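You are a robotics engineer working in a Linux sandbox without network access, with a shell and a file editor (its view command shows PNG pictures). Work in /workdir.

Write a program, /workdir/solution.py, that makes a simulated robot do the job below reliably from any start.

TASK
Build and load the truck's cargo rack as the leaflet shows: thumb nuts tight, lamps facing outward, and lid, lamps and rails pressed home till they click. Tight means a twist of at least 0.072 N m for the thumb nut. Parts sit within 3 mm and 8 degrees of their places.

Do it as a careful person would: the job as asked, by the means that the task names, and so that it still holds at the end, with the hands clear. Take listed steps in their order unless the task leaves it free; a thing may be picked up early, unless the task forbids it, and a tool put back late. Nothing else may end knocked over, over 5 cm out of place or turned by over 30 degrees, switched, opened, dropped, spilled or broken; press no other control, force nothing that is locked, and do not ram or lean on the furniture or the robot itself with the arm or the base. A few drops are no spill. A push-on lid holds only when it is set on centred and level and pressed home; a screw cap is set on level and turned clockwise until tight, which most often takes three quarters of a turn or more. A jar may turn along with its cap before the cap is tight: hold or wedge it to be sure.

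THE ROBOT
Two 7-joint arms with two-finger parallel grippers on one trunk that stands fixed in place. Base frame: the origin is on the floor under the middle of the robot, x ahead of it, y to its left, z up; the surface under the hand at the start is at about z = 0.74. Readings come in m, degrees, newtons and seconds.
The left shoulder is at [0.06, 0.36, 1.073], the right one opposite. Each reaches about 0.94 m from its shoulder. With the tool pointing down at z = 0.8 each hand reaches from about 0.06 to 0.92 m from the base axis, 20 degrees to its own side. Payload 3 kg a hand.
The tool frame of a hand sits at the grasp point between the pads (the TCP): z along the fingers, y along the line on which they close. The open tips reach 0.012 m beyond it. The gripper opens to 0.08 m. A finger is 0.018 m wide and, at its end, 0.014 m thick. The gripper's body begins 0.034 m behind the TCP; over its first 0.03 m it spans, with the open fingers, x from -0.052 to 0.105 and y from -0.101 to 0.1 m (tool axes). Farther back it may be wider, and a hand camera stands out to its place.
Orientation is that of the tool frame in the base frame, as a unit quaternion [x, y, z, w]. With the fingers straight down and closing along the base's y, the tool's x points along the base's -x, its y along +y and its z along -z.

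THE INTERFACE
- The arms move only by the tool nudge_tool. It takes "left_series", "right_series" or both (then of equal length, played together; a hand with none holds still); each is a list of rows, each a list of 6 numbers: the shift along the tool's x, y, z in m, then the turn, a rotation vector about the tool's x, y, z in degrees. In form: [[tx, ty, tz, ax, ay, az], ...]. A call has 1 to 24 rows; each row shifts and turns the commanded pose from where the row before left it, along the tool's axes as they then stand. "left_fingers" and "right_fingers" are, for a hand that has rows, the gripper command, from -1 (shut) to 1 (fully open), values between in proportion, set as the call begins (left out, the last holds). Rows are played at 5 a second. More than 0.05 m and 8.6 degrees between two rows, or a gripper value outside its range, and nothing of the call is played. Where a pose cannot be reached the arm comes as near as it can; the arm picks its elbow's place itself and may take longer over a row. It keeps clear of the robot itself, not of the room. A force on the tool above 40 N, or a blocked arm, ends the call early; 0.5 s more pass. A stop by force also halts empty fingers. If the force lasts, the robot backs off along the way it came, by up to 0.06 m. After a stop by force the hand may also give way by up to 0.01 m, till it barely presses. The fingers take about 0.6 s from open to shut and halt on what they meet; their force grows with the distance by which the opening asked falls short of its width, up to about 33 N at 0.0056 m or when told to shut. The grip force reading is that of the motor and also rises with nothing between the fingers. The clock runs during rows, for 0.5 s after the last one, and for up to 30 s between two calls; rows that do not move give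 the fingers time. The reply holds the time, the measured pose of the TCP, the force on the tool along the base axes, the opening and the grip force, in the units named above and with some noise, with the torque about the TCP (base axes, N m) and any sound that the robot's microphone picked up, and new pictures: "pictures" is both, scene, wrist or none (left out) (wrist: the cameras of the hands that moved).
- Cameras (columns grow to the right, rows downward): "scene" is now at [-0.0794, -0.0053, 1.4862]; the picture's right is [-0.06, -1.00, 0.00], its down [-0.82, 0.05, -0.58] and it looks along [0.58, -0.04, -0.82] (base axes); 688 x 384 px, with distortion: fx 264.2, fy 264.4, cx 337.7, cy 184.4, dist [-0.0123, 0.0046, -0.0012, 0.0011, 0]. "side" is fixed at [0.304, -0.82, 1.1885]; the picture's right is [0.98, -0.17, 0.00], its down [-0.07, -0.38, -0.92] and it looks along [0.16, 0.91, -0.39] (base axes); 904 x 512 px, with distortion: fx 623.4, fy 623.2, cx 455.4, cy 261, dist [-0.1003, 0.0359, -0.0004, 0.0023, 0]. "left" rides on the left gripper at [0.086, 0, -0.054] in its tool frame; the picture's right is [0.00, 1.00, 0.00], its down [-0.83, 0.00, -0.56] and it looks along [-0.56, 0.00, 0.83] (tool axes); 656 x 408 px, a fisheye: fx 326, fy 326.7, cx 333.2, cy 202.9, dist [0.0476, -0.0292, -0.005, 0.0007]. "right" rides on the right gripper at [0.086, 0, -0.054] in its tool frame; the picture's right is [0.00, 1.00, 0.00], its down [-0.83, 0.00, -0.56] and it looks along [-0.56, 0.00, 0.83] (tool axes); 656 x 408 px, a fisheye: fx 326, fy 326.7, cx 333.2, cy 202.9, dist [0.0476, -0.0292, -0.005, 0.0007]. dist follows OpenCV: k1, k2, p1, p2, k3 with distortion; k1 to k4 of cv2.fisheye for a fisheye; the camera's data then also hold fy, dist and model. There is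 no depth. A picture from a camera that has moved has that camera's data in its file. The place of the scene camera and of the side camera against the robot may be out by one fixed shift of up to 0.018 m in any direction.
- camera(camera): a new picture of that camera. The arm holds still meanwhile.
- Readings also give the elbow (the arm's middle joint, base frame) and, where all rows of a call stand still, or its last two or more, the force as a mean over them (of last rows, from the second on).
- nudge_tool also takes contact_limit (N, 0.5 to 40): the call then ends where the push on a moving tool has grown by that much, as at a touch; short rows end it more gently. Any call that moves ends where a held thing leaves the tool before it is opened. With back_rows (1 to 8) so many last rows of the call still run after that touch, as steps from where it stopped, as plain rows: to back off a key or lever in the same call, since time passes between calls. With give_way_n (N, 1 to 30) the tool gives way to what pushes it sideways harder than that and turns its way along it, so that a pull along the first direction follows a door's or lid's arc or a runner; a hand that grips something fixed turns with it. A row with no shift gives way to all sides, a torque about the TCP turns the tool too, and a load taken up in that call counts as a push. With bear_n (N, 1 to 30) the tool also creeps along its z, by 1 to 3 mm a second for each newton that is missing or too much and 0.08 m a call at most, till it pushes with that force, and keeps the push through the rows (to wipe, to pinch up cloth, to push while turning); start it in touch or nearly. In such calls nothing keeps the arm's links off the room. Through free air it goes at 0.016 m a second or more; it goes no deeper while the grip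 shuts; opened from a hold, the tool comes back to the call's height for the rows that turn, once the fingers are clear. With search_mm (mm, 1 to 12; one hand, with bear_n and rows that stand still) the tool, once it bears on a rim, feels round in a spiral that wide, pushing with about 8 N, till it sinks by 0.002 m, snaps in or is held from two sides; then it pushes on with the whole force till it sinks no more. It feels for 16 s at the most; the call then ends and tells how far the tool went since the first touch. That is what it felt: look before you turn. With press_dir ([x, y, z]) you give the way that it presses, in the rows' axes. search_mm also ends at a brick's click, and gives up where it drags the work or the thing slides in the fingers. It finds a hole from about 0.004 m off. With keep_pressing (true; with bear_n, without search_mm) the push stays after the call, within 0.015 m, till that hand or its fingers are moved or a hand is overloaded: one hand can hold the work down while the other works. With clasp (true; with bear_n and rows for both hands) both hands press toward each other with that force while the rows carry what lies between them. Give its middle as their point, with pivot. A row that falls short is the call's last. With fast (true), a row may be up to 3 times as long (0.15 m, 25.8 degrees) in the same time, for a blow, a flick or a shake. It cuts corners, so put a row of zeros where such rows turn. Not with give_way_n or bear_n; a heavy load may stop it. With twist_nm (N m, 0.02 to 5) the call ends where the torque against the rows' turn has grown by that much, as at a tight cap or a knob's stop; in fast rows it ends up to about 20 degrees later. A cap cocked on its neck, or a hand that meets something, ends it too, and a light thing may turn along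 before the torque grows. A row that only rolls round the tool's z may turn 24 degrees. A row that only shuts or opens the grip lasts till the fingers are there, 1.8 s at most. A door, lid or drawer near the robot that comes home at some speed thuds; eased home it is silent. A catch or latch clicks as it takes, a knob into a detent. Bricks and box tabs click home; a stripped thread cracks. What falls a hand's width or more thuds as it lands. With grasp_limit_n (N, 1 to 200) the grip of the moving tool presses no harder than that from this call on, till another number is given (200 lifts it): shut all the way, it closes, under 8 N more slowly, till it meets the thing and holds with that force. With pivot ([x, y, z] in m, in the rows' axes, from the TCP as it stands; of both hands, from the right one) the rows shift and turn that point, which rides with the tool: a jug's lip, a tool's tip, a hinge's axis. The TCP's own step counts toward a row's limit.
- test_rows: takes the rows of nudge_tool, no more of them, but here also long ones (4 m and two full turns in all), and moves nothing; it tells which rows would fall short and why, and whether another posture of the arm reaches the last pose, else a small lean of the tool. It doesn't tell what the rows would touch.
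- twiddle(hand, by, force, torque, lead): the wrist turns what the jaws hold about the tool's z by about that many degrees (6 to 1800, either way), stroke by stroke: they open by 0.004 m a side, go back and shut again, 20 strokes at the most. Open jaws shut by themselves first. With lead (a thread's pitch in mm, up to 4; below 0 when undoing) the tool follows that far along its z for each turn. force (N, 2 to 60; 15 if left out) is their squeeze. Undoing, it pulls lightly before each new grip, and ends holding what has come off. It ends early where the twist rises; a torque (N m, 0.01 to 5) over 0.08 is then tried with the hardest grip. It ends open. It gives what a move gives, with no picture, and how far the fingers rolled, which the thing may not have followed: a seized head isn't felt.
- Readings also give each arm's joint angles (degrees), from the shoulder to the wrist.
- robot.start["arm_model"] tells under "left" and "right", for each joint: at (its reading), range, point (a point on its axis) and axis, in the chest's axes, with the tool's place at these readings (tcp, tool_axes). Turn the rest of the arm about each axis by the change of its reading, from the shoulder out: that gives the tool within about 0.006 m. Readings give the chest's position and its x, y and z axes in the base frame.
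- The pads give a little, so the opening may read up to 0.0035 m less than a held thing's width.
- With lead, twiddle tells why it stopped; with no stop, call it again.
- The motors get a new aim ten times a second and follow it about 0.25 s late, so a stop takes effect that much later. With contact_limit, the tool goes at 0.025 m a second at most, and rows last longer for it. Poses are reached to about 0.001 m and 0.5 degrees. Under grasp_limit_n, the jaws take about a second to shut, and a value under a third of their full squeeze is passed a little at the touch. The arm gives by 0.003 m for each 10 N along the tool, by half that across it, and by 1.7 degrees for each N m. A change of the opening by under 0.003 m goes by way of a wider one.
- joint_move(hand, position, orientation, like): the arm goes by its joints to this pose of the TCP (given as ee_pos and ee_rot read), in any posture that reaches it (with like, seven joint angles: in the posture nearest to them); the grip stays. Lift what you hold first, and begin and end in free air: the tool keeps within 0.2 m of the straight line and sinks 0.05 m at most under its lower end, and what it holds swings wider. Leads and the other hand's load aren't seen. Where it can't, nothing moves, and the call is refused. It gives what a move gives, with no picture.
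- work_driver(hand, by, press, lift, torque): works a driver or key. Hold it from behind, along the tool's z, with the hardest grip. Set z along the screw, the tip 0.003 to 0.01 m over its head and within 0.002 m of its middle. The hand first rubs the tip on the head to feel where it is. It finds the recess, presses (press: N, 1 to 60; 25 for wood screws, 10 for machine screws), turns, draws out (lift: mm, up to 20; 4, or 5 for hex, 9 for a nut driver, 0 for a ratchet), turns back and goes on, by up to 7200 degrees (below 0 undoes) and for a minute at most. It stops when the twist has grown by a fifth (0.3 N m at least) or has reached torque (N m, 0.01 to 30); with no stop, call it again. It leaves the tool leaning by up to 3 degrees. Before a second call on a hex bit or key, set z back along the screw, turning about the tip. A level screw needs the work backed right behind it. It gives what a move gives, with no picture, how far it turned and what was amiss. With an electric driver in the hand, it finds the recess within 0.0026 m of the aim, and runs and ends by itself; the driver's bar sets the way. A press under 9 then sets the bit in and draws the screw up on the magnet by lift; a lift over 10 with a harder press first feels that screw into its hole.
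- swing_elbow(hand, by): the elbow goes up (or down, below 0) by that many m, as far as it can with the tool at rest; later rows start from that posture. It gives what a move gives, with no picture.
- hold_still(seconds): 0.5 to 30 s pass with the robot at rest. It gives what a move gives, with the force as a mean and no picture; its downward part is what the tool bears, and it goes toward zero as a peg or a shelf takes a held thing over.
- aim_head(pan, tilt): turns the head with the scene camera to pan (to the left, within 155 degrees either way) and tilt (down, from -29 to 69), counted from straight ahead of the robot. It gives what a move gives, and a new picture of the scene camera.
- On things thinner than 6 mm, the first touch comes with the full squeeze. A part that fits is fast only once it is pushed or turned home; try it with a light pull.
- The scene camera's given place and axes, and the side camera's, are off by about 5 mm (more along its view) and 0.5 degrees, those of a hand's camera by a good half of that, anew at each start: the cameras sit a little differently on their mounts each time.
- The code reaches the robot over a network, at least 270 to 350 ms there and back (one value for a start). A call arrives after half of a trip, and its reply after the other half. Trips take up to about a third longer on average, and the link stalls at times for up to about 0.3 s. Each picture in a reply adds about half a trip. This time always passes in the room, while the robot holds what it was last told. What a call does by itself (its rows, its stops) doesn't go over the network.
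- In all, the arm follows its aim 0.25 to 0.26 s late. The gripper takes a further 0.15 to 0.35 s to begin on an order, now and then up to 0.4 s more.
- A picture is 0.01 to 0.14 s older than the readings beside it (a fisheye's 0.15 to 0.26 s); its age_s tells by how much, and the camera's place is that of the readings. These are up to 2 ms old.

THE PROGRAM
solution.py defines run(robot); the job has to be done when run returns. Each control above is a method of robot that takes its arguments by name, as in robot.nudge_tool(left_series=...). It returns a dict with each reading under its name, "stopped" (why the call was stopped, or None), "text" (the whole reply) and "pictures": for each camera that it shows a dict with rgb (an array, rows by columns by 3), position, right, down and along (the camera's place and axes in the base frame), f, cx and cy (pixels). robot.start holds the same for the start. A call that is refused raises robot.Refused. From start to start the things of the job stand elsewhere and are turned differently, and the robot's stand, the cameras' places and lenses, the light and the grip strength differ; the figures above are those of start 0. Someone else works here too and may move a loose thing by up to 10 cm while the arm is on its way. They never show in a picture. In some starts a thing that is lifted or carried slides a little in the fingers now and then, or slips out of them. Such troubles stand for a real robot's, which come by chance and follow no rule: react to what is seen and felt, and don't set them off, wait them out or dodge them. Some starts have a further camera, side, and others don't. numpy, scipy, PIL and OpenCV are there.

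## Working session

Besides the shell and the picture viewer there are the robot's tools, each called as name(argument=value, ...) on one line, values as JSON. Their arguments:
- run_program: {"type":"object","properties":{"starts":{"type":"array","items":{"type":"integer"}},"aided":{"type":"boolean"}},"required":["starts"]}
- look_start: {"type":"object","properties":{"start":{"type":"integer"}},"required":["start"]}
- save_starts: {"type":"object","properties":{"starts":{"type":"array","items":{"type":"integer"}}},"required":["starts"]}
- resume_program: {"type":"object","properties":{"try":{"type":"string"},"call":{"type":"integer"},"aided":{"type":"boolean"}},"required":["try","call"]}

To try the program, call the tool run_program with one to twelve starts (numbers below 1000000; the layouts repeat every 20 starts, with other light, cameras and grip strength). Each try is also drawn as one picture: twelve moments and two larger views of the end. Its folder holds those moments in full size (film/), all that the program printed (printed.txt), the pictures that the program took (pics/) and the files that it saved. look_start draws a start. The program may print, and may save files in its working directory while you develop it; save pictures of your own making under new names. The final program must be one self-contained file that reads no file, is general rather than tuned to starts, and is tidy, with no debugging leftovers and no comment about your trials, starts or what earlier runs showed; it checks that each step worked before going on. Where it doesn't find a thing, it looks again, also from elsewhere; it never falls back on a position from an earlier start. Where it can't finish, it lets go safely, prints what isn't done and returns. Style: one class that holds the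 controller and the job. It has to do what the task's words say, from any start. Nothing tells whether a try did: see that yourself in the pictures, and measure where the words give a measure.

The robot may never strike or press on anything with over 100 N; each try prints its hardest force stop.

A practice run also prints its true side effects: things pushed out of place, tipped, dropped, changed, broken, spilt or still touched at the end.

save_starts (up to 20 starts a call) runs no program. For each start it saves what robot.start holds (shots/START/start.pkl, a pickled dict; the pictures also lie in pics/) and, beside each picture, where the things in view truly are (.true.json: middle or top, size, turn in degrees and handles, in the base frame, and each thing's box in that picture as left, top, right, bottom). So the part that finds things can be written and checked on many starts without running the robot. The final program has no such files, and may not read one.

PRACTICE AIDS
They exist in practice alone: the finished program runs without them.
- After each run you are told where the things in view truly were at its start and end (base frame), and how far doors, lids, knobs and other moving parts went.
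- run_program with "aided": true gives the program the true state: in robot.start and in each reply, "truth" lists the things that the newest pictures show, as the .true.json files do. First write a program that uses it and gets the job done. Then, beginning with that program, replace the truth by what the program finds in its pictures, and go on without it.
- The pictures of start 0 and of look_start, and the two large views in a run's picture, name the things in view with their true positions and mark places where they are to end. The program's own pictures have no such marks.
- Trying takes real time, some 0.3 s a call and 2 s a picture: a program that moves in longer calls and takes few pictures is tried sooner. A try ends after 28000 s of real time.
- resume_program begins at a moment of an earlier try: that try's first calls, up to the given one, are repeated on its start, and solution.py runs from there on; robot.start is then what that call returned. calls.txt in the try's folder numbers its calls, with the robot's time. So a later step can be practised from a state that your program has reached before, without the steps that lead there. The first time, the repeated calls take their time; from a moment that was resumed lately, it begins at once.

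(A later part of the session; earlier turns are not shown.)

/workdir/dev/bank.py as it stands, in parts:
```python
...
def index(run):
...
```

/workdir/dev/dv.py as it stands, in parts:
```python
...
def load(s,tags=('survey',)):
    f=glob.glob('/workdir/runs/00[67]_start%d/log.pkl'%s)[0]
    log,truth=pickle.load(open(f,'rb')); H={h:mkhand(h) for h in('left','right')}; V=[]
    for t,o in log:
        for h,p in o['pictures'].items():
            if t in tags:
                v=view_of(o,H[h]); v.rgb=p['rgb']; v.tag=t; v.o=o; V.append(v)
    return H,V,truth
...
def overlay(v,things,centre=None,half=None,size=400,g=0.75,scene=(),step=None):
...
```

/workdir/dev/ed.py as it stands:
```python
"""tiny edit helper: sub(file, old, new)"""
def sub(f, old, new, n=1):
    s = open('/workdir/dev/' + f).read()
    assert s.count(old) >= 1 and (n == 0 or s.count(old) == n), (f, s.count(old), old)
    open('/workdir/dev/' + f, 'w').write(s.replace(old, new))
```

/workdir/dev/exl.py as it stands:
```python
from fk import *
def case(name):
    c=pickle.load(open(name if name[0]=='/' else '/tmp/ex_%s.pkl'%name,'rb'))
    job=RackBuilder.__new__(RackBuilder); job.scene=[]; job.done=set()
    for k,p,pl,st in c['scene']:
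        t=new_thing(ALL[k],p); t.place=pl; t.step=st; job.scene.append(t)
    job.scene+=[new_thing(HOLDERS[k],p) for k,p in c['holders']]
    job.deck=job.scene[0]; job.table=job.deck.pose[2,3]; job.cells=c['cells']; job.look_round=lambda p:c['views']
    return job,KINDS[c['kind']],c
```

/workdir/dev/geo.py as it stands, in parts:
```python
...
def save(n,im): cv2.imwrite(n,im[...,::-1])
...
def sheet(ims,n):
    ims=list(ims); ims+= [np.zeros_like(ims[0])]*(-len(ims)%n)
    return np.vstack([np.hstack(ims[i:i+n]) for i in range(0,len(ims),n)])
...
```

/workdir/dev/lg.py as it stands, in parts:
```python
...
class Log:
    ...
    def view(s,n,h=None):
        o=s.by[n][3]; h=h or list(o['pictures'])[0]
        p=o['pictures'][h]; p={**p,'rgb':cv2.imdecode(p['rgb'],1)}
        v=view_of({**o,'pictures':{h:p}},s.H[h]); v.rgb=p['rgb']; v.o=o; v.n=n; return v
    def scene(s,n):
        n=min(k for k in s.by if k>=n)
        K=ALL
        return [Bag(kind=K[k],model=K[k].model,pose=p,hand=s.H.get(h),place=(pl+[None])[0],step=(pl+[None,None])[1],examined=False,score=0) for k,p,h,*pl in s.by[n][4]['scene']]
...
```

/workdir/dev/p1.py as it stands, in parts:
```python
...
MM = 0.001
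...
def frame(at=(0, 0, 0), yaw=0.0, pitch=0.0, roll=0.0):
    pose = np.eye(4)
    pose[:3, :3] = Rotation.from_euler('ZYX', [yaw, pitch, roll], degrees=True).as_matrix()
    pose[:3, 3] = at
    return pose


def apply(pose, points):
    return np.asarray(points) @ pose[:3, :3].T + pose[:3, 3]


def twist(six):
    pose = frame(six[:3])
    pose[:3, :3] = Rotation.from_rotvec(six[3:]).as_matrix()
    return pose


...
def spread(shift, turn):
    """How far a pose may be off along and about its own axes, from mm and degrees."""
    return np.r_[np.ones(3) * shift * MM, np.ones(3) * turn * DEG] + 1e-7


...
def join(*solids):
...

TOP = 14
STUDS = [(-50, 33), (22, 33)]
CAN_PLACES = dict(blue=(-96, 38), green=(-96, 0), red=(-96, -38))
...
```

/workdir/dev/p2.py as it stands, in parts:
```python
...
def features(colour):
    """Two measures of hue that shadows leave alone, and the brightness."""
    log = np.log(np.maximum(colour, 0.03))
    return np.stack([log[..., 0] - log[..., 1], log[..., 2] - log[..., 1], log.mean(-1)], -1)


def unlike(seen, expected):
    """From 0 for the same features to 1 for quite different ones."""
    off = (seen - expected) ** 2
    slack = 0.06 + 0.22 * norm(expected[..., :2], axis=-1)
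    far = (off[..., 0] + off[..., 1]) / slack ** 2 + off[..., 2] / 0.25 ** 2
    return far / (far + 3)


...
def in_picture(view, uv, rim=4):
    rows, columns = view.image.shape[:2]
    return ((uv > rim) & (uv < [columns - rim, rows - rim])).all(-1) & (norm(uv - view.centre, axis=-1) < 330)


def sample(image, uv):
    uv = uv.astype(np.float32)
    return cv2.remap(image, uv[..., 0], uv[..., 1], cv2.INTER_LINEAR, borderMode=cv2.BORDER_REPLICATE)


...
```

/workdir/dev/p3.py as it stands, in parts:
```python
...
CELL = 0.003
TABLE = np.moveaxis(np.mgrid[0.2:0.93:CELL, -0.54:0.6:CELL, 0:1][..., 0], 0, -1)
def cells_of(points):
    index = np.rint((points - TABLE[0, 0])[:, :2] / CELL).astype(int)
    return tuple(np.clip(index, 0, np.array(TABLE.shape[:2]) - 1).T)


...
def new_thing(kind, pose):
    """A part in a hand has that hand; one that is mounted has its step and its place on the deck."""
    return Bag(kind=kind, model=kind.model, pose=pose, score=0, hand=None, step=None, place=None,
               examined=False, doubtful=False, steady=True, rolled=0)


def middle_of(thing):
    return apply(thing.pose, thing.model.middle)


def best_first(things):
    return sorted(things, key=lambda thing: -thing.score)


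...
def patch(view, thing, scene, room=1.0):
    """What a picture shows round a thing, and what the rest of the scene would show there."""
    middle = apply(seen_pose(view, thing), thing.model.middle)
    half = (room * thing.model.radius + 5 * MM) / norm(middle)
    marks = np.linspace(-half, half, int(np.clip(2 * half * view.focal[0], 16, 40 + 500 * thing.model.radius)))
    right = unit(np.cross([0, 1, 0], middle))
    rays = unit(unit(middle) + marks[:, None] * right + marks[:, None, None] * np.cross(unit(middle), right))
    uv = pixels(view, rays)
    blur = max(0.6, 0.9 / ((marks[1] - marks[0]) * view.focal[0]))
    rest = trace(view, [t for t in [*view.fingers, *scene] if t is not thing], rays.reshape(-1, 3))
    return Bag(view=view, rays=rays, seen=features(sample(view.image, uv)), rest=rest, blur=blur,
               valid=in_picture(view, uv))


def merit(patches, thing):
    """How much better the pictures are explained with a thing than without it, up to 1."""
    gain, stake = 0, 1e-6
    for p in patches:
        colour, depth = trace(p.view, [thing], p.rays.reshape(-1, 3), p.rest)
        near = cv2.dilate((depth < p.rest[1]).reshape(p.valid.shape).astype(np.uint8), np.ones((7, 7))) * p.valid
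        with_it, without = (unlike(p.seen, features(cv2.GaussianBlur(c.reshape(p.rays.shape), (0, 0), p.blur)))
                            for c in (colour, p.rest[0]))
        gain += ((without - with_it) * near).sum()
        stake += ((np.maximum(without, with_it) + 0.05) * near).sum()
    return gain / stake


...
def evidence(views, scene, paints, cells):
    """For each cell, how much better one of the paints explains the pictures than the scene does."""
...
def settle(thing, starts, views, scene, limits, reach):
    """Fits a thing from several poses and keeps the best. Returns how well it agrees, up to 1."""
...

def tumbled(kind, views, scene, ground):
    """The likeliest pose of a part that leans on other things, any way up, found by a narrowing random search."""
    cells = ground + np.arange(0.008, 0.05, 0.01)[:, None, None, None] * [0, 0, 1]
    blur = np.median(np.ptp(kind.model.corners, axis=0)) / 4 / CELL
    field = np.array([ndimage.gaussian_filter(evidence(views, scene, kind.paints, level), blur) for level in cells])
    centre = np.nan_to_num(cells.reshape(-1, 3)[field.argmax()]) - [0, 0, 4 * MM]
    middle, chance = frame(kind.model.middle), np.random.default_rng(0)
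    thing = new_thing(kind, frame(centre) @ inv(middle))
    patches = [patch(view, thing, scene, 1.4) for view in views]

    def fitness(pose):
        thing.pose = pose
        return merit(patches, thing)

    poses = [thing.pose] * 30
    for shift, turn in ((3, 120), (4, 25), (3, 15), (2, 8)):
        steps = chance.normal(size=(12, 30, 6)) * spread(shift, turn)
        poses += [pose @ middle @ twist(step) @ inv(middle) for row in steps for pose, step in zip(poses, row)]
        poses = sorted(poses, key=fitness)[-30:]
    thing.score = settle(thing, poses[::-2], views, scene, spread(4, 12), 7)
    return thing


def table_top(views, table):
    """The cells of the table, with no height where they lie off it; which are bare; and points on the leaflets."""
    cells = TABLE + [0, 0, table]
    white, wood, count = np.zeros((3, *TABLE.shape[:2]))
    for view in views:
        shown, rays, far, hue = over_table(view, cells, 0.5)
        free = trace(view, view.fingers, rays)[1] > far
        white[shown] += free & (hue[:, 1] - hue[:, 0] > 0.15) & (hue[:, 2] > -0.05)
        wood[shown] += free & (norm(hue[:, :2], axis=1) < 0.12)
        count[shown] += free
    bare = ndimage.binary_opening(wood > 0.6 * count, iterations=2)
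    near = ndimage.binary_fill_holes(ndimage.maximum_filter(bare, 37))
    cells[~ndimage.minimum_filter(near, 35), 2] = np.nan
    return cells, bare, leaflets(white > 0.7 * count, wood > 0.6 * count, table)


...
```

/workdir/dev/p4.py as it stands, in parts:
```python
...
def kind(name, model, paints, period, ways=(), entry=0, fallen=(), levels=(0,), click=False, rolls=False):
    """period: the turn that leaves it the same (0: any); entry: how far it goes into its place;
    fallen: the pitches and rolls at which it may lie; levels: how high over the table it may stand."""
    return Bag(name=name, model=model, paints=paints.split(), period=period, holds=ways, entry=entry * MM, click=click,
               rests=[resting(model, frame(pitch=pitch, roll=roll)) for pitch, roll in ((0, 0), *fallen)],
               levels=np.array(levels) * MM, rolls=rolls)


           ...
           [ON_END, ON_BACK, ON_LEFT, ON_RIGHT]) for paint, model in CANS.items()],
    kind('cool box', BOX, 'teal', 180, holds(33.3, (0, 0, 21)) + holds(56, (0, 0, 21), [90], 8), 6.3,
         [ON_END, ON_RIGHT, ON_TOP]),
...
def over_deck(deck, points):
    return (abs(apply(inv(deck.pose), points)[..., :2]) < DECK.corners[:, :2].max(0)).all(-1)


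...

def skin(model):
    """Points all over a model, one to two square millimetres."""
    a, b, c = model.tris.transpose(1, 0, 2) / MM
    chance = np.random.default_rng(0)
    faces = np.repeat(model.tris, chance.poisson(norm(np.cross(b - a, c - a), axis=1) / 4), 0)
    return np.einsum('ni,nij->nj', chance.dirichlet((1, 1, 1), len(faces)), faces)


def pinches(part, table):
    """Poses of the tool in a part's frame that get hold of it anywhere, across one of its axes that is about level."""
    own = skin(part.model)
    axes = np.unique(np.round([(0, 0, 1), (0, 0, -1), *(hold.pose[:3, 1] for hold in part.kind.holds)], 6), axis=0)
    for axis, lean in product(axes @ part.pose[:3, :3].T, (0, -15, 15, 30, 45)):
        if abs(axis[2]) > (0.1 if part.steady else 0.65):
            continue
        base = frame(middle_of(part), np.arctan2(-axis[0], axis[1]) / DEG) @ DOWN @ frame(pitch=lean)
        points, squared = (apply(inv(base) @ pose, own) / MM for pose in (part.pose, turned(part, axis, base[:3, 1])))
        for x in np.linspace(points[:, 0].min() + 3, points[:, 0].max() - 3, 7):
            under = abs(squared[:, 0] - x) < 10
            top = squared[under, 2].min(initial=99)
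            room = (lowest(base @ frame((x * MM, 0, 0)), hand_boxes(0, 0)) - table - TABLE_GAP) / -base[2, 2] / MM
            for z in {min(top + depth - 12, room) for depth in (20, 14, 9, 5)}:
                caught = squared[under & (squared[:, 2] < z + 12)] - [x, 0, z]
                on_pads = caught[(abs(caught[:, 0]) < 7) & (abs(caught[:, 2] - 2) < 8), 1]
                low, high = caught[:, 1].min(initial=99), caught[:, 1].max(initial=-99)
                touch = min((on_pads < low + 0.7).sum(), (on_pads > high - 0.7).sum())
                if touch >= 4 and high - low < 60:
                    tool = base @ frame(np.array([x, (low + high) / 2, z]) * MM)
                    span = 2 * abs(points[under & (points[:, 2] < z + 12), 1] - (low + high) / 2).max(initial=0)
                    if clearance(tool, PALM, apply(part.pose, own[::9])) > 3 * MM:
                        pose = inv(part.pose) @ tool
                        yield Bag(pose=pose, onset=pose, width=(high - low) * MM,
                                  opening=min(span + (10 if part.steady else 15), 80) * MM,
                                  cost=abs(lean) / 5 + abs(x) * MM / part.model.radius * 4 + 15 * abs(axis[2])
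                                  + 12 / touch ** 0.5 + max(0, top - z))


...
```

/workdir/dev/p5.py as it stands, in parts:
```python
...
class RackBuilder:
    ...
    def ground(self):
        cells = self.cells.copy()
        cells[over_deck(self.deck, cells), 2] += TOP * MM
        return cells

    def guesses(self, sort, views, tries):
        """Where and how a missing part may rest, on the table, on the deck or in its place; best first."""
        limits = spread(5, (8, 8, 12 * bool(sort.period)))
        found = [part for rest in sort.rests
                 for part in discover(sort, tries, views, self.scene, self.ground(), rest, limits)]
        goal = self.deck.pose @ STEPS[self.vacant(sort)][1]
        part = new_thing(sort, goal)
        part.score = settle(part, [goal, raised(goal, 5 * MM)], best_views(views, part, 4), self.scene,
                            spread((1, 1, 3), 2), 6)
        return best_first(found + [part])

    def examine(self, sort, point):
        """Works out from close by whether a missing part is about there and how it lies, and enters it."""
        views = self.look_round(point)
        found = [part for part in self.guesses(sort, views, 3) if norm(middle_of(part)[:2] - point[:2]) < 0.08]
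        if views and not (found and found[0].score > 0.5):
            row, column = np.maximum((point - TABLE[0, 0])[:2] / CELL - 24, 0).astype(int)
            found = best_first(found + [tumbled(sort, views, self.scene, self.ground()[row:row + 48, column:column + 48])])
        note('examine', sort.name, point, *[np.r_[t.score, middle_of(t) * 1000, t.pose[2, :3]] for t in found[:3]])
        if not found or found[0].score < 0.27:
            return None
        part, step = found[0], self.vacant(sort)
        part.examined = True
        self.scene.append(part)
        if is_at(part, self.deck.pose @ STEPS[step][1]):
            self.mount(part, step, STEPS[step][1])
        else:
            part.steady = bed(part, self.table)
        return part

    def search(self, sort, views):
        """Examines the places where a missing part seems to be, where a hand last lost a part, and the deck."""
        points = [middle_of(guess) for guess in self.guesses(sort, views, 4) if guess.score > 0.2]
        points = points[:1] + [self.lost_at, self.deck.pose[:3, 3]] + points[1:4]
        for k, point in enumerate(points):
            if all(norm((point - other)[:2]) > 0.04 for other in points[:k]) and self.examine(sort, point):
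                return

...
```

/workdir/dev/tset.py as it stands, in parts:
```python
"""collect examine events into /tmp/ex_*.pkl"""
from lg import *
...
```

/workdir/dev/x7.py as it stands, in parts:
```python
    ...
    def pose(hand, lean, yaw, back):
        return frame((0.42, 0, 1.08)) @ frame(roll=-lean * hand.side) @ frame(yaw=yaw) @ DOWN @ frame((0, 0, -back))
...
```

View /workdir/v/x.png

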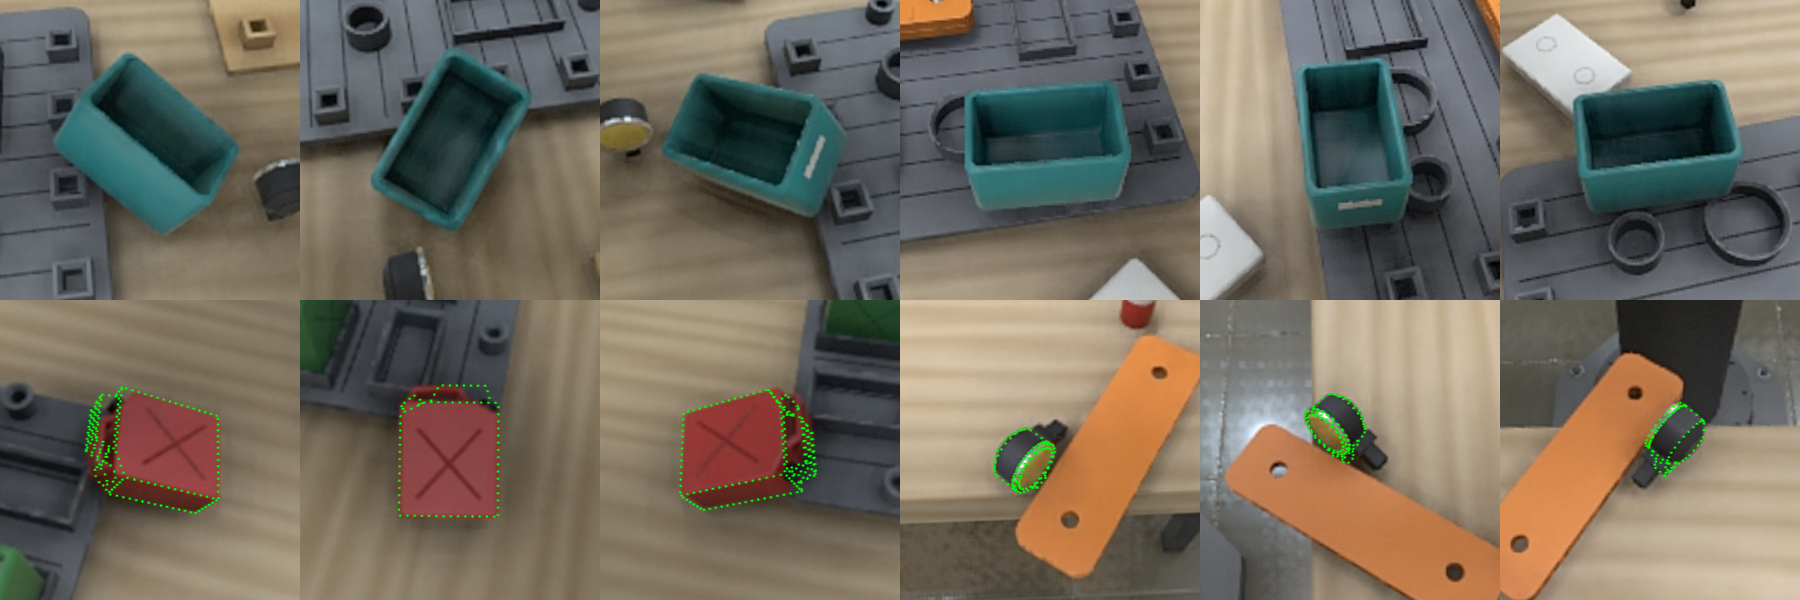

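```bash
cd /workdir/dev; export OMP_NUM_THREADS=1 OPENBLAS_NUM_THREADS=1; cat > e9.py <<'EOF'
from ed import sub
s=open('p4.py').read(); a=s.index('def skin(model):'); b=s.index('def pinches(')
skin=s[a:b]; open('p4.py','w').write(s[:a]+s[b:])
sub('p1.py','TOP = 14\n',skin+'TOP = 14\n')
s=open('p3.py').read(); a=s.index('def tumbled('); b=s.index('def table_top(')
s=s[:a]+'''def sunk(model, pose, ground):
    """How deep a model would be in the ground."""
    corners = apply(pose, model.corners)
    return np.nan_to_num(ground[cells_of(corners)][:, 2] - corners[:, 2]).max()


def fillings(model, volume, corner):
    """Poses, any way up, in which a model best fills the likely cells of a volume; best first."""
    points = skin(model)
    turns = Rotation.random(3000, 0).as_matrix()
    offsets = (points[::len(points) // 120] - model.middle) @ turns.transpose(0, 2, 1) / CELL
    blurred = ndimage.gaussian_filter(volume, np.median(np.ptp(points, axis=0)) / 4 / CELL)
    centres = np.tile(np.unravel_index(blurred.argmax(), volume.shape), (len(turns), 1)).astype(float)
    for step in (3, 2, 2, 1, 1, 0.5):
        trials = centres + step * np.r_[np.zeros((1, 3)), np.eye(3), -np.eye(3)][:, None]
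        filled = ndimage.map_coordinates(volume, (trials[:, :, None] + offsets).T, order=1).mean(0)
        order = np.argsort(-filled.max(1))[:max(len(turns) // 2, 400)]
        centres, turns, offsets = trials[filled.argmax(1)[order], order], turns[order], offsets[order]
    return [frame(corner + centre * CELL) @ np.pad(turn, (0, 1)) + np.diag([0, 0, 0, 1]) for centre, turn in []] + [
        twist(np.r_[corner + centre * CELL, Rotation.from_matrix(turn).as_rotvec()]) @ frame(-model.middle)
        for centre, turn in zip(centres, turns)]


def tumbled(kind, point, views, scene, ground):
    """The likeliest pose of a part that leans on other things near a point, found by a narrowing random search."""
    model, half = kind.model, 16 + int(kind.model.radius / CELL)
    corner = np.r_[point[:2] - half * CELL, np.nanmin(ground[..., 2]) - 2 * CELL]
    cells = corner + np.moveaxis(np.mgrid[:2 * half, :2 * half, :24], 0, -1) * CELL
    volume = evidence(views, scene, kind.paints, cells.reshape(2 * half, -1, 3)).ravel()
    volume[ground[cells_of(cells.reshape(-1, 3))][:, 2] > cells[..., 2].ravel() + CELL / 2] = -0.3
    poses = fillings(model, volume.reshape(cells.shape[:3]), corner)
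    thing, middle, chance = new_thing(kind, poses[0]), frame(model.middle), np.random.default_rng(0)
    patches = [patch(view, thing, scene, 1.4) for view in views]

    def fittest(poses):
        fitness = []
        for thing.pose in poses:
            fitness.append(merit(patches, thing) - 30 * max(sunk(model, thing.pose, ground), 0))
        return [poses[k] for k in np.argsort(fitness)[:-21:-1]]

    poses = fittest(poses)
    flips = Rotation.create_group('O').as_rotvec()
    for steps in (np.c_[0 * flips, flips], *(chance.normal(size=(10, 6)) * spread(2, turn) for turn in (12, 8, 5))):
        poses = fittest(poses + [pose @ middle @ twist(step) @ inv(middle) for pose in poses for step in steps])
    thing.score = settle(thing, poses, views, scene, spread(4, 12), 7)
    return thing


'''+s[b:]
s=s.replace('''[frame(corner + centre * CELL) @ np.pad(turn, (0, 1)) + np.diag([0, 0, 0, 1]) for centre, turn in []] + [
        twist(''','''[twist(''').replace('''        for centre, turn in zip(centres, turns)]''','''            for centre, turn in zip(centres, turns)]''')
open('p3.py','w').write(s)
sub('p3.py','''    return Bag(view=view, rays=rays, seen=features(sample(view.image, uv)), rest=rest, blur=blur,
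               valid=in_picture(view, uv))''','''    seen = features(sample(view.image, uv))

    def misfit(colour):
        return unlike(seen, features(cv2.GaussianBlur(colour.reshape(rays.shape), (0, 0), blur)))

    return Bag(view=view, rays=rays, rest=rest, misfit=misfit, without=misfit(rest[0]), valid=in_picture(view, uv))''')
sub('p3.py','''        with_it, without = (unlike(p.seen, features(cv2.GaussianBlur(c.reshape(p.rays.shape), (0, 0), p.blur)))
                            for c in (colour, p.rest[0]))
        gain += ((without - with_it) * near).sum()
        stake += ((np.maximum(without, with_it) + 0.05) * near).sum()''','''        with_it = p.misfit(colour)
        gain += ((p.without - with_it) * near).sum()
        stake += ((np.maximum(p.without, with_it) + 0.05) * near).sum()''')
sub('p5.py','''            row, column = np.maximum((point - TABLE[0, 0])[:2] / CELL - 24, 0).astype(int)
            found = best_first(found + [tumbled(sort, views, self.scene, self.ground()[row:row + 48, column:column + 48])])
''','''            found = self.credible(found + [tumbled(sort, point, views, self.scene, self.ground())])
''')
sub('p5.py','''        return best_first(found + [part])
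''','''        return self.credible(found + [part])
''')
sub('p5.py','''    def guesses(self''','''    def credible(self, parts):
        """Those of the parts that don't reach into the table or the deck, best first."""
        return best_first(part for part in parts if sunk(part.model, part.pose, self.ground()) < 4.5 * MM)

    def guesses(self''')
sub('p5.py','''        cells[over_deck(self.deck, cells), 2] += TOP * MM''','''        cells[ndimage.binary_erosion(over_deck(self.deck, cells), iterations=2), 2] += TOP * MM''')
sub('p4.py',"BOX, 'teal', 180","BOX, 'teal gloom', 180")
EOF
python3 e9.py; cat > ex1.py <<'EOF'
from exl import *
ims=[]
for n in sys.argv[1:]:
    job,sort,c=case(n); t=time.time(); p=job.examine(sort,c['point'])
    print(n,sort.name,c['truth'] and (c['truth']['centre'],c['truth']['foot_top_z']),p and '%.2f %s %s %s'%(p.score,middle_of(p)*1000,p.pose[2,:3],p.steady),'%.0fs'%(time.time()-t))
    ims+=[overlay(v,[p] if p else [],centre=middle_of(p) if p else c['point'],half=max(0.035,sort.model.radius*1.3),size=270,scene=job.scene) for v in c['views']]
save('../v/x.png',sheet(ims,6))
EOF
python3 ex1.py 017_start20_231 017_start22_709 017_start21_146 017_start47_098
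```

```text
017_start20_231 cool box ([0.423, -0.105, 0.768], [0.74, 0.796]) 0.39 [ 422.87 -105.06  767.79] [0.37 0.28 0.88] False 20s
017_start22_709 cool box None 0.42 [539.36 -28.08 778.36] [-0.01 -0.01  1.  ] False 23s
017_start21_146 red can ([0.394, 0.131, 0.758], [0.74, 0.776]) 0.36 [393.6  136.64 755.07] [ 0.02 -0.91 -0.41] False 12s
017_start47_098 lamp ([0.407, -0.034, 0.748], [0.732, 0.764]) 0.37 [407.24 -33.97 748.75] [0.   0.95 0.31] True 14s
```

View /workdir/v/x.png

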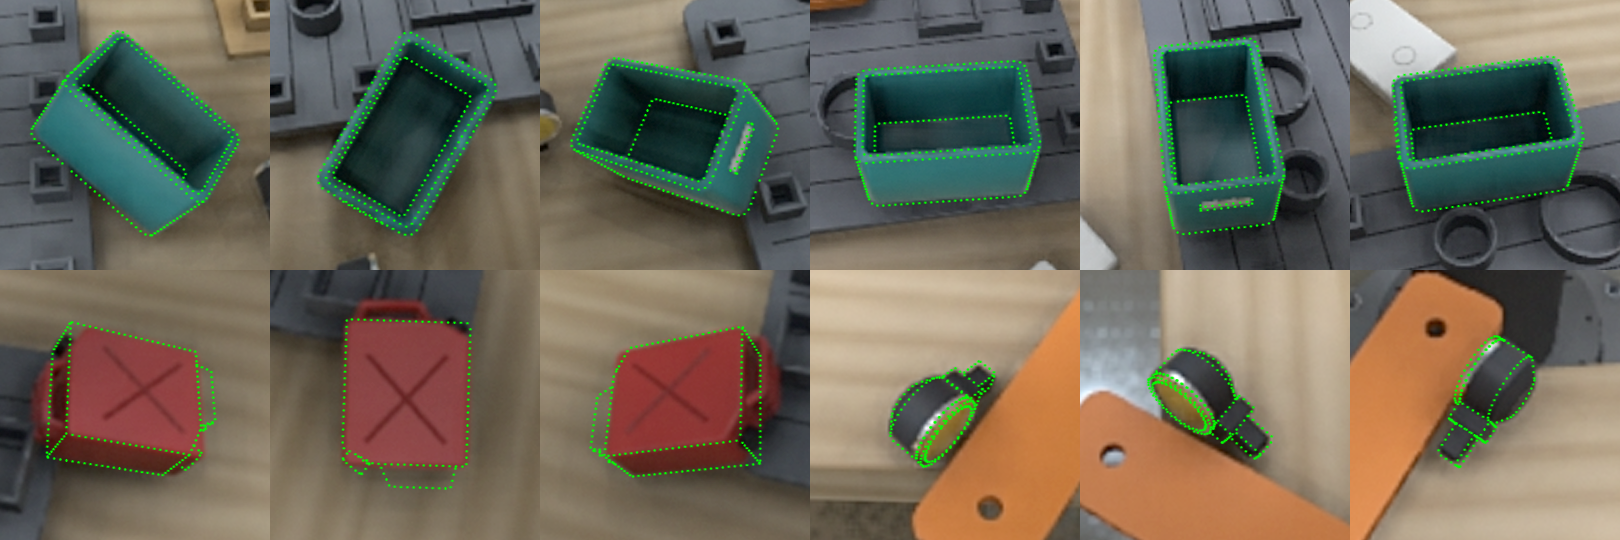

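```bash
cd /workdir/dev; export OMP_NUM_THREADS=1 OPENBLAS_NUM_THREADS=1; python3 - <<'EOF'
from exl import *
L=[]
for f in sorted(glob.glob('/tmp/ex_*.pkl')):
    c=pickle.load(open(f,'rb')); L.append(f[8:-4].replace('_start','s')+':'+c['kind'].split()[-1][:4]+':'+(c['line'].split(']')[1].split()[0][1:5]+'/'+c['line'].split(']')[1].split()[-1][:5] if c['line'].count(']')>1 else '-'))
print(' '.join(L))
job,sort,c=case('017_start21_146')
t=new_thing(sort,np.eye(4)); 
p=job.examine(sort,c['point']); m=frame((0,0,0.0198))
res=[]
for fl in (frame(),frame(yaw=180),frame(roll=180),frame(pitch=180)):
    s=settle(t,[p.pose@m@fl@inv(m)],c['views'],job.scene,spread(4,12),7); P=[patch(v,t,job.scene) for v in c['views']]
    print(s,merit(P,t),sunk(t.model,t.pose,job.ground()),t.pose[2,:3]); res.append((merit(P,t),t.pose))
t.pose=max(res,key=lambda r:r[0])[1]
ims=[overlay(v,[t]*k,centre=apply(t.pose,[0,0,0.038]),half=0.022,size=420,scene=job.scene) for k in (0,1) for v in c['views']]
save('../v/x.png',sheet(ims,3))
EOF
```

```text
016s46_010:lamp:0.53/0.03 016s46_218:lid:0.69/1 016s46_232:bott:0.49/1 016s46_325:lamp:0.56/1 016s50_104:nut:0.48/1 016s51_183:can:0.57/1 016s54_010:nut:0.22/-0.99 016s54_013:nut:0.10/-0.02 016s54_016:nut:0/0.242 016s54_019:nut:0.22/-0.88 016s54_022:nut:0.15/-0.98 016s54_060:nut:0.60/1 016s54_065:nut:0.43/1 016s54_256:ches:0.5/1 016s57_105:nut:0.45/1 016s57_215:can:0.65/-0.00 016s57_243:can:0.58/1 016s59_310:rail:0.37/1 017s20_042:ladd:0.76/1 017s20_055:can:0.59/1 017s20_068:lamp:0.55/1 017s20_210:box:0.49/1 017s20_231:box:0.21/0.994 017s20_234:box:0.25/-0.97 017s20_238:box:0.00/-0.89 017s20_337:lid:0.65/1 017s20_351:lid:0.72/1 017s20_371:lid:0.74/1 017s20_561:exti:0.52/-0.03 017s20_565:lamp:0.58/0.362 017s20_680:lamp:0.55/1 017s21_029:ladd:0.59/1 017s21_088:nut:0.61/1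 017s21_146:can:0.36/0.414 017s21_162:can:0.46/-1 017s21_175:can:0.60/0.01 017s21_253:ches:0.57/-0.78 017s21_289:ches:0.55/1 017s21_347:lamp:0.55/1 017s21_408:lamp:0.56/1 017s22_041:ladd:0.69/1 017s22_084:nut:0.52/-1 017s22_116:nut:0.55/-1 017s22_613:can:0.39/-0.29 017s22_631:can:0.55/-0.01 017s22_647:can:0.58/1 017s22_709:box:0.22/-0.92 017s22_715:box:0.36/0.998 017s22_731:box:0.46/1 017s22_793:exti:0.53/1 017s22_850:lamp:0.55/-0.01 017s22_889:lamp:0.55/0.00 017s23_052:nut:0.53/-0.90 017s23_080:can:0.64/1 017s23_215:can:0.37/0.194 017s23_260:can:0.56/1 017s23_280:can:0.42/-0.04 017s23_285:can:0.52/1 017s23_376:lid:0.72/1 017s23_439:bott:0.44/1 017s23_497:lamp:0.53/-0.01 017s23_628:rail:0.35/1 017s23_656:rail:0.43/1 017s47_041:ladd:0.61/1 017s47_056:ladd:0.63/0.979 017s47_082:exti:0.53/1 017s47_098:lamp:0.42/0.977 017s47_160:nut:0.63/1 017s47_193:can:0.62/1 017s47_251:box:0.17/0.965 017s47_254:box:0.09/0.727 017s47_377:exti:0.54/0.263 017s47_392:exti:0.56/1 017s47_432:lamp:0.52/0.363 017s47_467:lamp:0.50/0.00 017s48_052:nut:0.42/1 017s48_097:can:0.34/0.103 017s48_112:can:0.54/-0.01 017s48_131:can:0.49/-0.01 017s48_236:lid:0.68/1 017s48_286:bott:0.46/1 017s48_343:lamp:0.44/1
0.13746085387873674 0.0016561119 1.1937170146358866e-05 [ 0.02 -0.91 -0.41]
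0.1635267625239448 0.00037513534 1.1839615396969094e-05 [-0.    0.91 -0.42]
0.16689112690345007 0.035102386 -0.0003547353925896779 [0.01 0.91 0.42]
0.2393297957008261 0.10550838 -0.00038216903710752703 [-0.   -0.91  0.42]
```

```bash
cd /workdir/dev; export OMP_NUM_THREADS=1 OPENBLAS_NUM_THREADS=1; python3 - <<'EOF'
from exl import *
job,sort,c=case('017_start21_146')
t=new_thing(sort,np.eye(4)); 
p=job.examine(sort,c['point']); m=frame((0,0,0.0198)); job.scene.pop()
res=[]
for fl in (frame(),frame(yaw=180),frame(roll=180),frame(pitch=180)):
    s=settle(t,[p.pose@m@fl@inv(m)],c['views'],job.scene,spread(4,12),7); P=[patch(v,t,job.scene) for v in c['views']]
    print(s,merit(P,t),sunk(t.model,t.pose,job.ground()),t.pose[2,:3]); res.append((merit(P,t),t.pose))
t.pose=max(res,key=lambda r:r[0])[1]
ims=[overlay(v,[t]*k,centre=apply(t.pose,[0,0,0.038]),half=0.022,size=420,scene=job.scene) for k in (0,1) for v in c['views']]
save('../v/x.png',sheet(ims,3))
EOF
```

```text
0.3602490284125399 0.44491345 1.7508199037119532e-05 [ 0.02 -0.91 -0.41]
0.3657172454620393 0.44258896 -3.6627081968165776e-05 [ 0.    0.91 -0.42]
0.3667557508106213 0.4562594 -0.0004121290839881331 [0.01 0.91 0.42]
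0.4378194194218604 0.49572054 -0.00041119180235515973 [-0.   -0.91  0.42]
```

View /workdir/v/x.png

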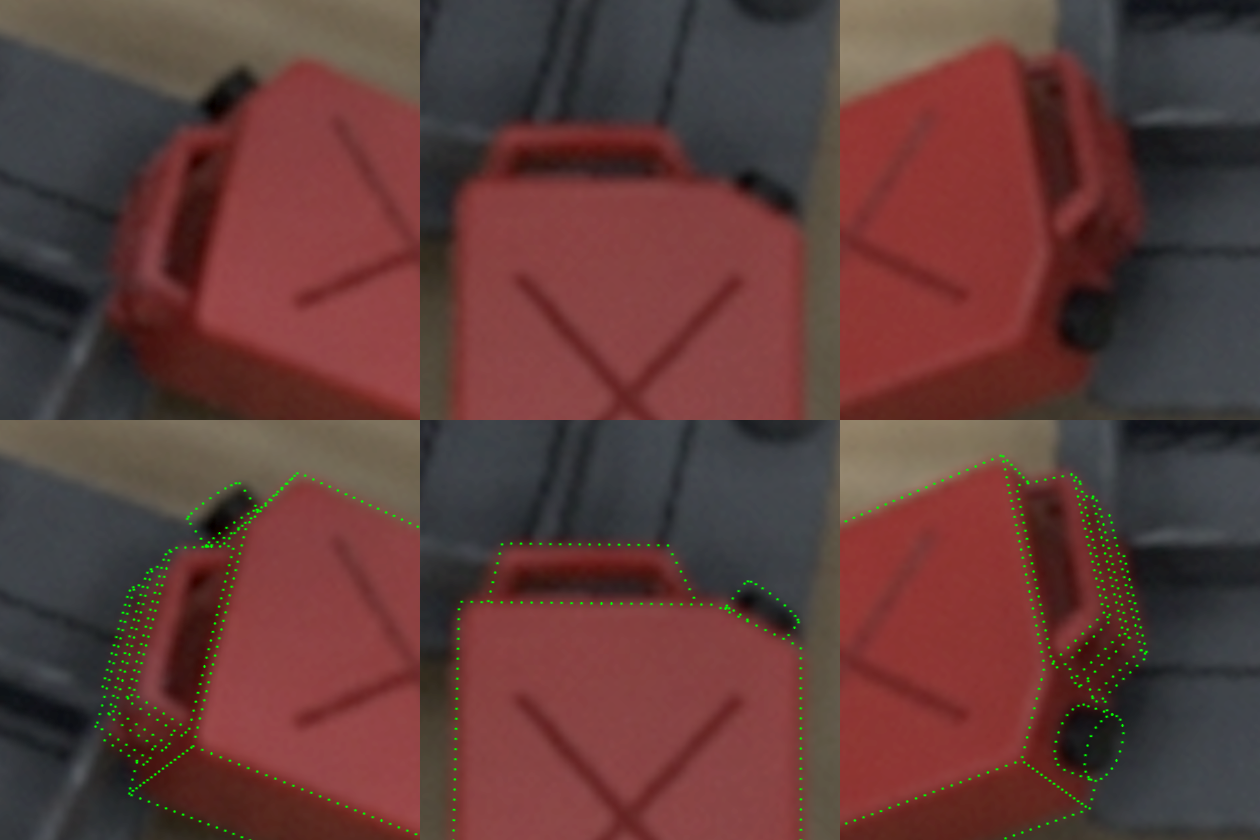

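```bash
cd /workdir/dev; export OMP_NUM_THREADS=1 OPENBLAS_NUM_THREADS=1; cat > e9.py <<'EOF'
from ed import sub
sub('p3.py','''frame(model.middle), np.random.default_rng(0)
    patches''','''frame(skin(model).mean(0)), np.random.default_rng(0)
    patches''')
sub('p3.py','''    poses = fittest(poses)
    flips = Rotation.create_group('O').as_rotvec()
    for steps in (np.c_[0 * flips, flips], *(chance.normal(size=(10, 6)) * spread(2, turn) for turn in (12, 8, 5))):
        poses = fittest(poses + [pose @ middle @ twist(step) @ inv(middle) for pose in poses for step in steps])
    thing.score = settle(thing, poses, views, scene, spread(4, 12), 7)
''','''    def varied(pose, steps):
        return [pose @ middle @ twist(step) @ inv(middle) for step in steps]

    poses = fittest(poses)
    for turn in (15, 10, 6):
        poses = fittest(sum((varied(pose, chance.normal(size=(10, 6)) * spread(2, turn)) for pose in poses), poses))
    settle(thing, poses, views, scene, spread(4, 12), 7)
    flips = np.pad(Rotation.create_group('O').as_rotvec(), ((0, 0), (3, 0)))
    thing.score = settle(thing, varied(thing.pose, flips), views, scene, spread(4, 12), 7)
''')
EOF
python3 e9.py; sed -i "s#save('../v/x.png'#save(os.environ.get('OUT','../v/x.png')#" ex1.py
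(OUT=../v/y.png timeout 550 python3 ex1.py 017_start21_146 017_start22_613 017_start23_215 017_start47_251 017_start47_254 017_start48_097 017_start48_343 017_start21_253 017_start23_280 017_start23_628 > /tmp/a.txt 2>&1 &); timeout 550 python3 ex1.py 017_start20_234 017_start20_238 016_start54_010 016_start54_019 016_start59_310 017_start22_715 017_start47_377 017_start23_052 017_start48_052 017_start47_056; sleep 25; cat /tmp/a.txt
```

```text
017_start20_234 cool box None 0.41 [ 422.84 -105.61  767.89] [-0.37 -0.29  0.88] False 17s
017_start20_238 cool box None None 21s
016_start54_010 thumb nut None 0.33 [425.51 469.23 752.48] [-0.05  0.   -1.  ] False 8s
016_start54_019 thumb nut None None 10s
016_start59_310 rail None 0.41 [710.05  10.81 762.4 ] [-0.  0.  1.] True 42s
017_start22_715 cool box None 0.46 [539.2  -28.21 778.14] [0. 0. 1.] False 20s
017_start47_377 extinguisher ([0.493, -0.058, 0.753], [0.739, 0.767]) 0.55 [493.23 -57.65 752.99] [-0.96 -0.    0.27] False 6s
017_start23_052 thumb nut ([0.552, 0.198, 0.752], [0.739, 0.765]) 0.54 [552.31 197.66 751.98] [-0.43 -0.   -0.9 ] False 3s
017_start48_052 thumb nut ([0.491, 0.183, 0.783], [0.775, 0.791]) 0.43 [490.42 182.97 780.08] [-0.  0.  1.] True 16s
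017_start47_056 sand ladder ([0.431, -0.07, 0.753], [0.74, 0.766]) 0.64 [430.73 -69.9  753.36] [0.2  0.01 0.98] False 1s
```

```bash
cd /workdir/dev; sleep 15; cat /tmp/a.txt; python3 -c "
import cv2,numpy as np
a,b=cv2.imread('../v/x.png'),cv2.imread('../v/y.png'); cv2.imwrite('../v/z.png',cv2.resize(np.hstack([a,b]),None,fx=0.6,fy=0.6,interpolation=cv2.INTER_AREA))"
```

```text
017_start21_146 red can ([0.394, 0.131, 0.758], [0.74, 0.776]) 0.37 [392.82 136.5  755.02] [ 0.    0.91 -0.42] False 13s
017_start22_613 blue can None 0.48 [536.88  61.91 767.22] [-0.03  0.97 -0.25] False 18s
017_start23_215 green can ([0.423, 0.129, 0.767], [0.754, 0.78]) 0.34 [421.11 132.25 765.32] [0.2  0.97 0.14] False 21s
017_start47_251 cool box None None 16s
017_start47_254 cool box None None 17s
017_start48_097 green can ([0.437, 0.096, 0.771], [0.763, 0.78]) 0.34 [434.42  90.36 771.12] [ 0.    1.   -0.02] False 17s
017_start48_343 lamp ([0.508, 0.022, 0.771], [0.754, 0.788]) 0.45 [472.97 -10.13 757.64] [-0.  0.  1.] True 21s
017_start21_253 tool chest ([0.427, -0.099, 0.769], [0.754, 0.785]) 0.58 [ 426.79 -100.28  767.97] [-0.62  0.01 -0.78] False 9s
017_start23_280 green can ([0.524, 0.242, 0.748], [0.74, 0.757]) 0.42 [524.46 242.44 748.56] [-0. -1. -0.] True 12s
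017_start23_628 rail None 0.34 [557.34 104.18 763.69] [0. 0. 1.] True 28s
```

```bash
cd /workdir; ls dev; wc -l dev/p*.py
```

```text
a1.py
a2.py
a3.py
a4.py
ba.py
bank.py
base.py
c1.py
c2.py
cal1.pkl
cal1.py
cal2.py
cal3.py
cal4.py
calib.pkl
col.py
d1.txt
d2.txt
deckfit.pkl
det.py
det0.pkl
det1.pkl
det105.pkl
det106.pkl
det108.pkl
det112.pkl
det113.pkl
det115.pkl
det117.pkl
det119.pkl
det2.pkl
det3.pkl
dv.py
e1.py
e2.py
e3.py
e4.py
e5.py
e9.py
ed.py
ev.py
ex1.py
exl.py
fake.py
fdeck.py
fk.py
fparts.py
geo.py
lg.py
mk.sh
old
p1.py
p2.py
p3.py
p4.py
p5.py
pl1.py
pl2.py
q1.py
q10.py
q11.py
q11b.py
q12.py
q2.py
q3.py
q4.py
q5.py
q6.py
q7.py
q8.py
q9.py
rd.py
shape.py
sm.py
sw.py
t1.py
t2.py
t3.py
t4.py
tset.py
u1.py
v0.py
which.py
wrap.py
x0.py
x1.py
x2.py
x3.py
x4.py
x5.py
x6.py
x7.py
  221 dev/p1.py
  190 dev/p2.py
  235 dev/p3.py
  287 dev/p4.py
  799 dev/p5.py
   11 dev/pl1.py
   40 dev/pl2.py
 1783 total
```

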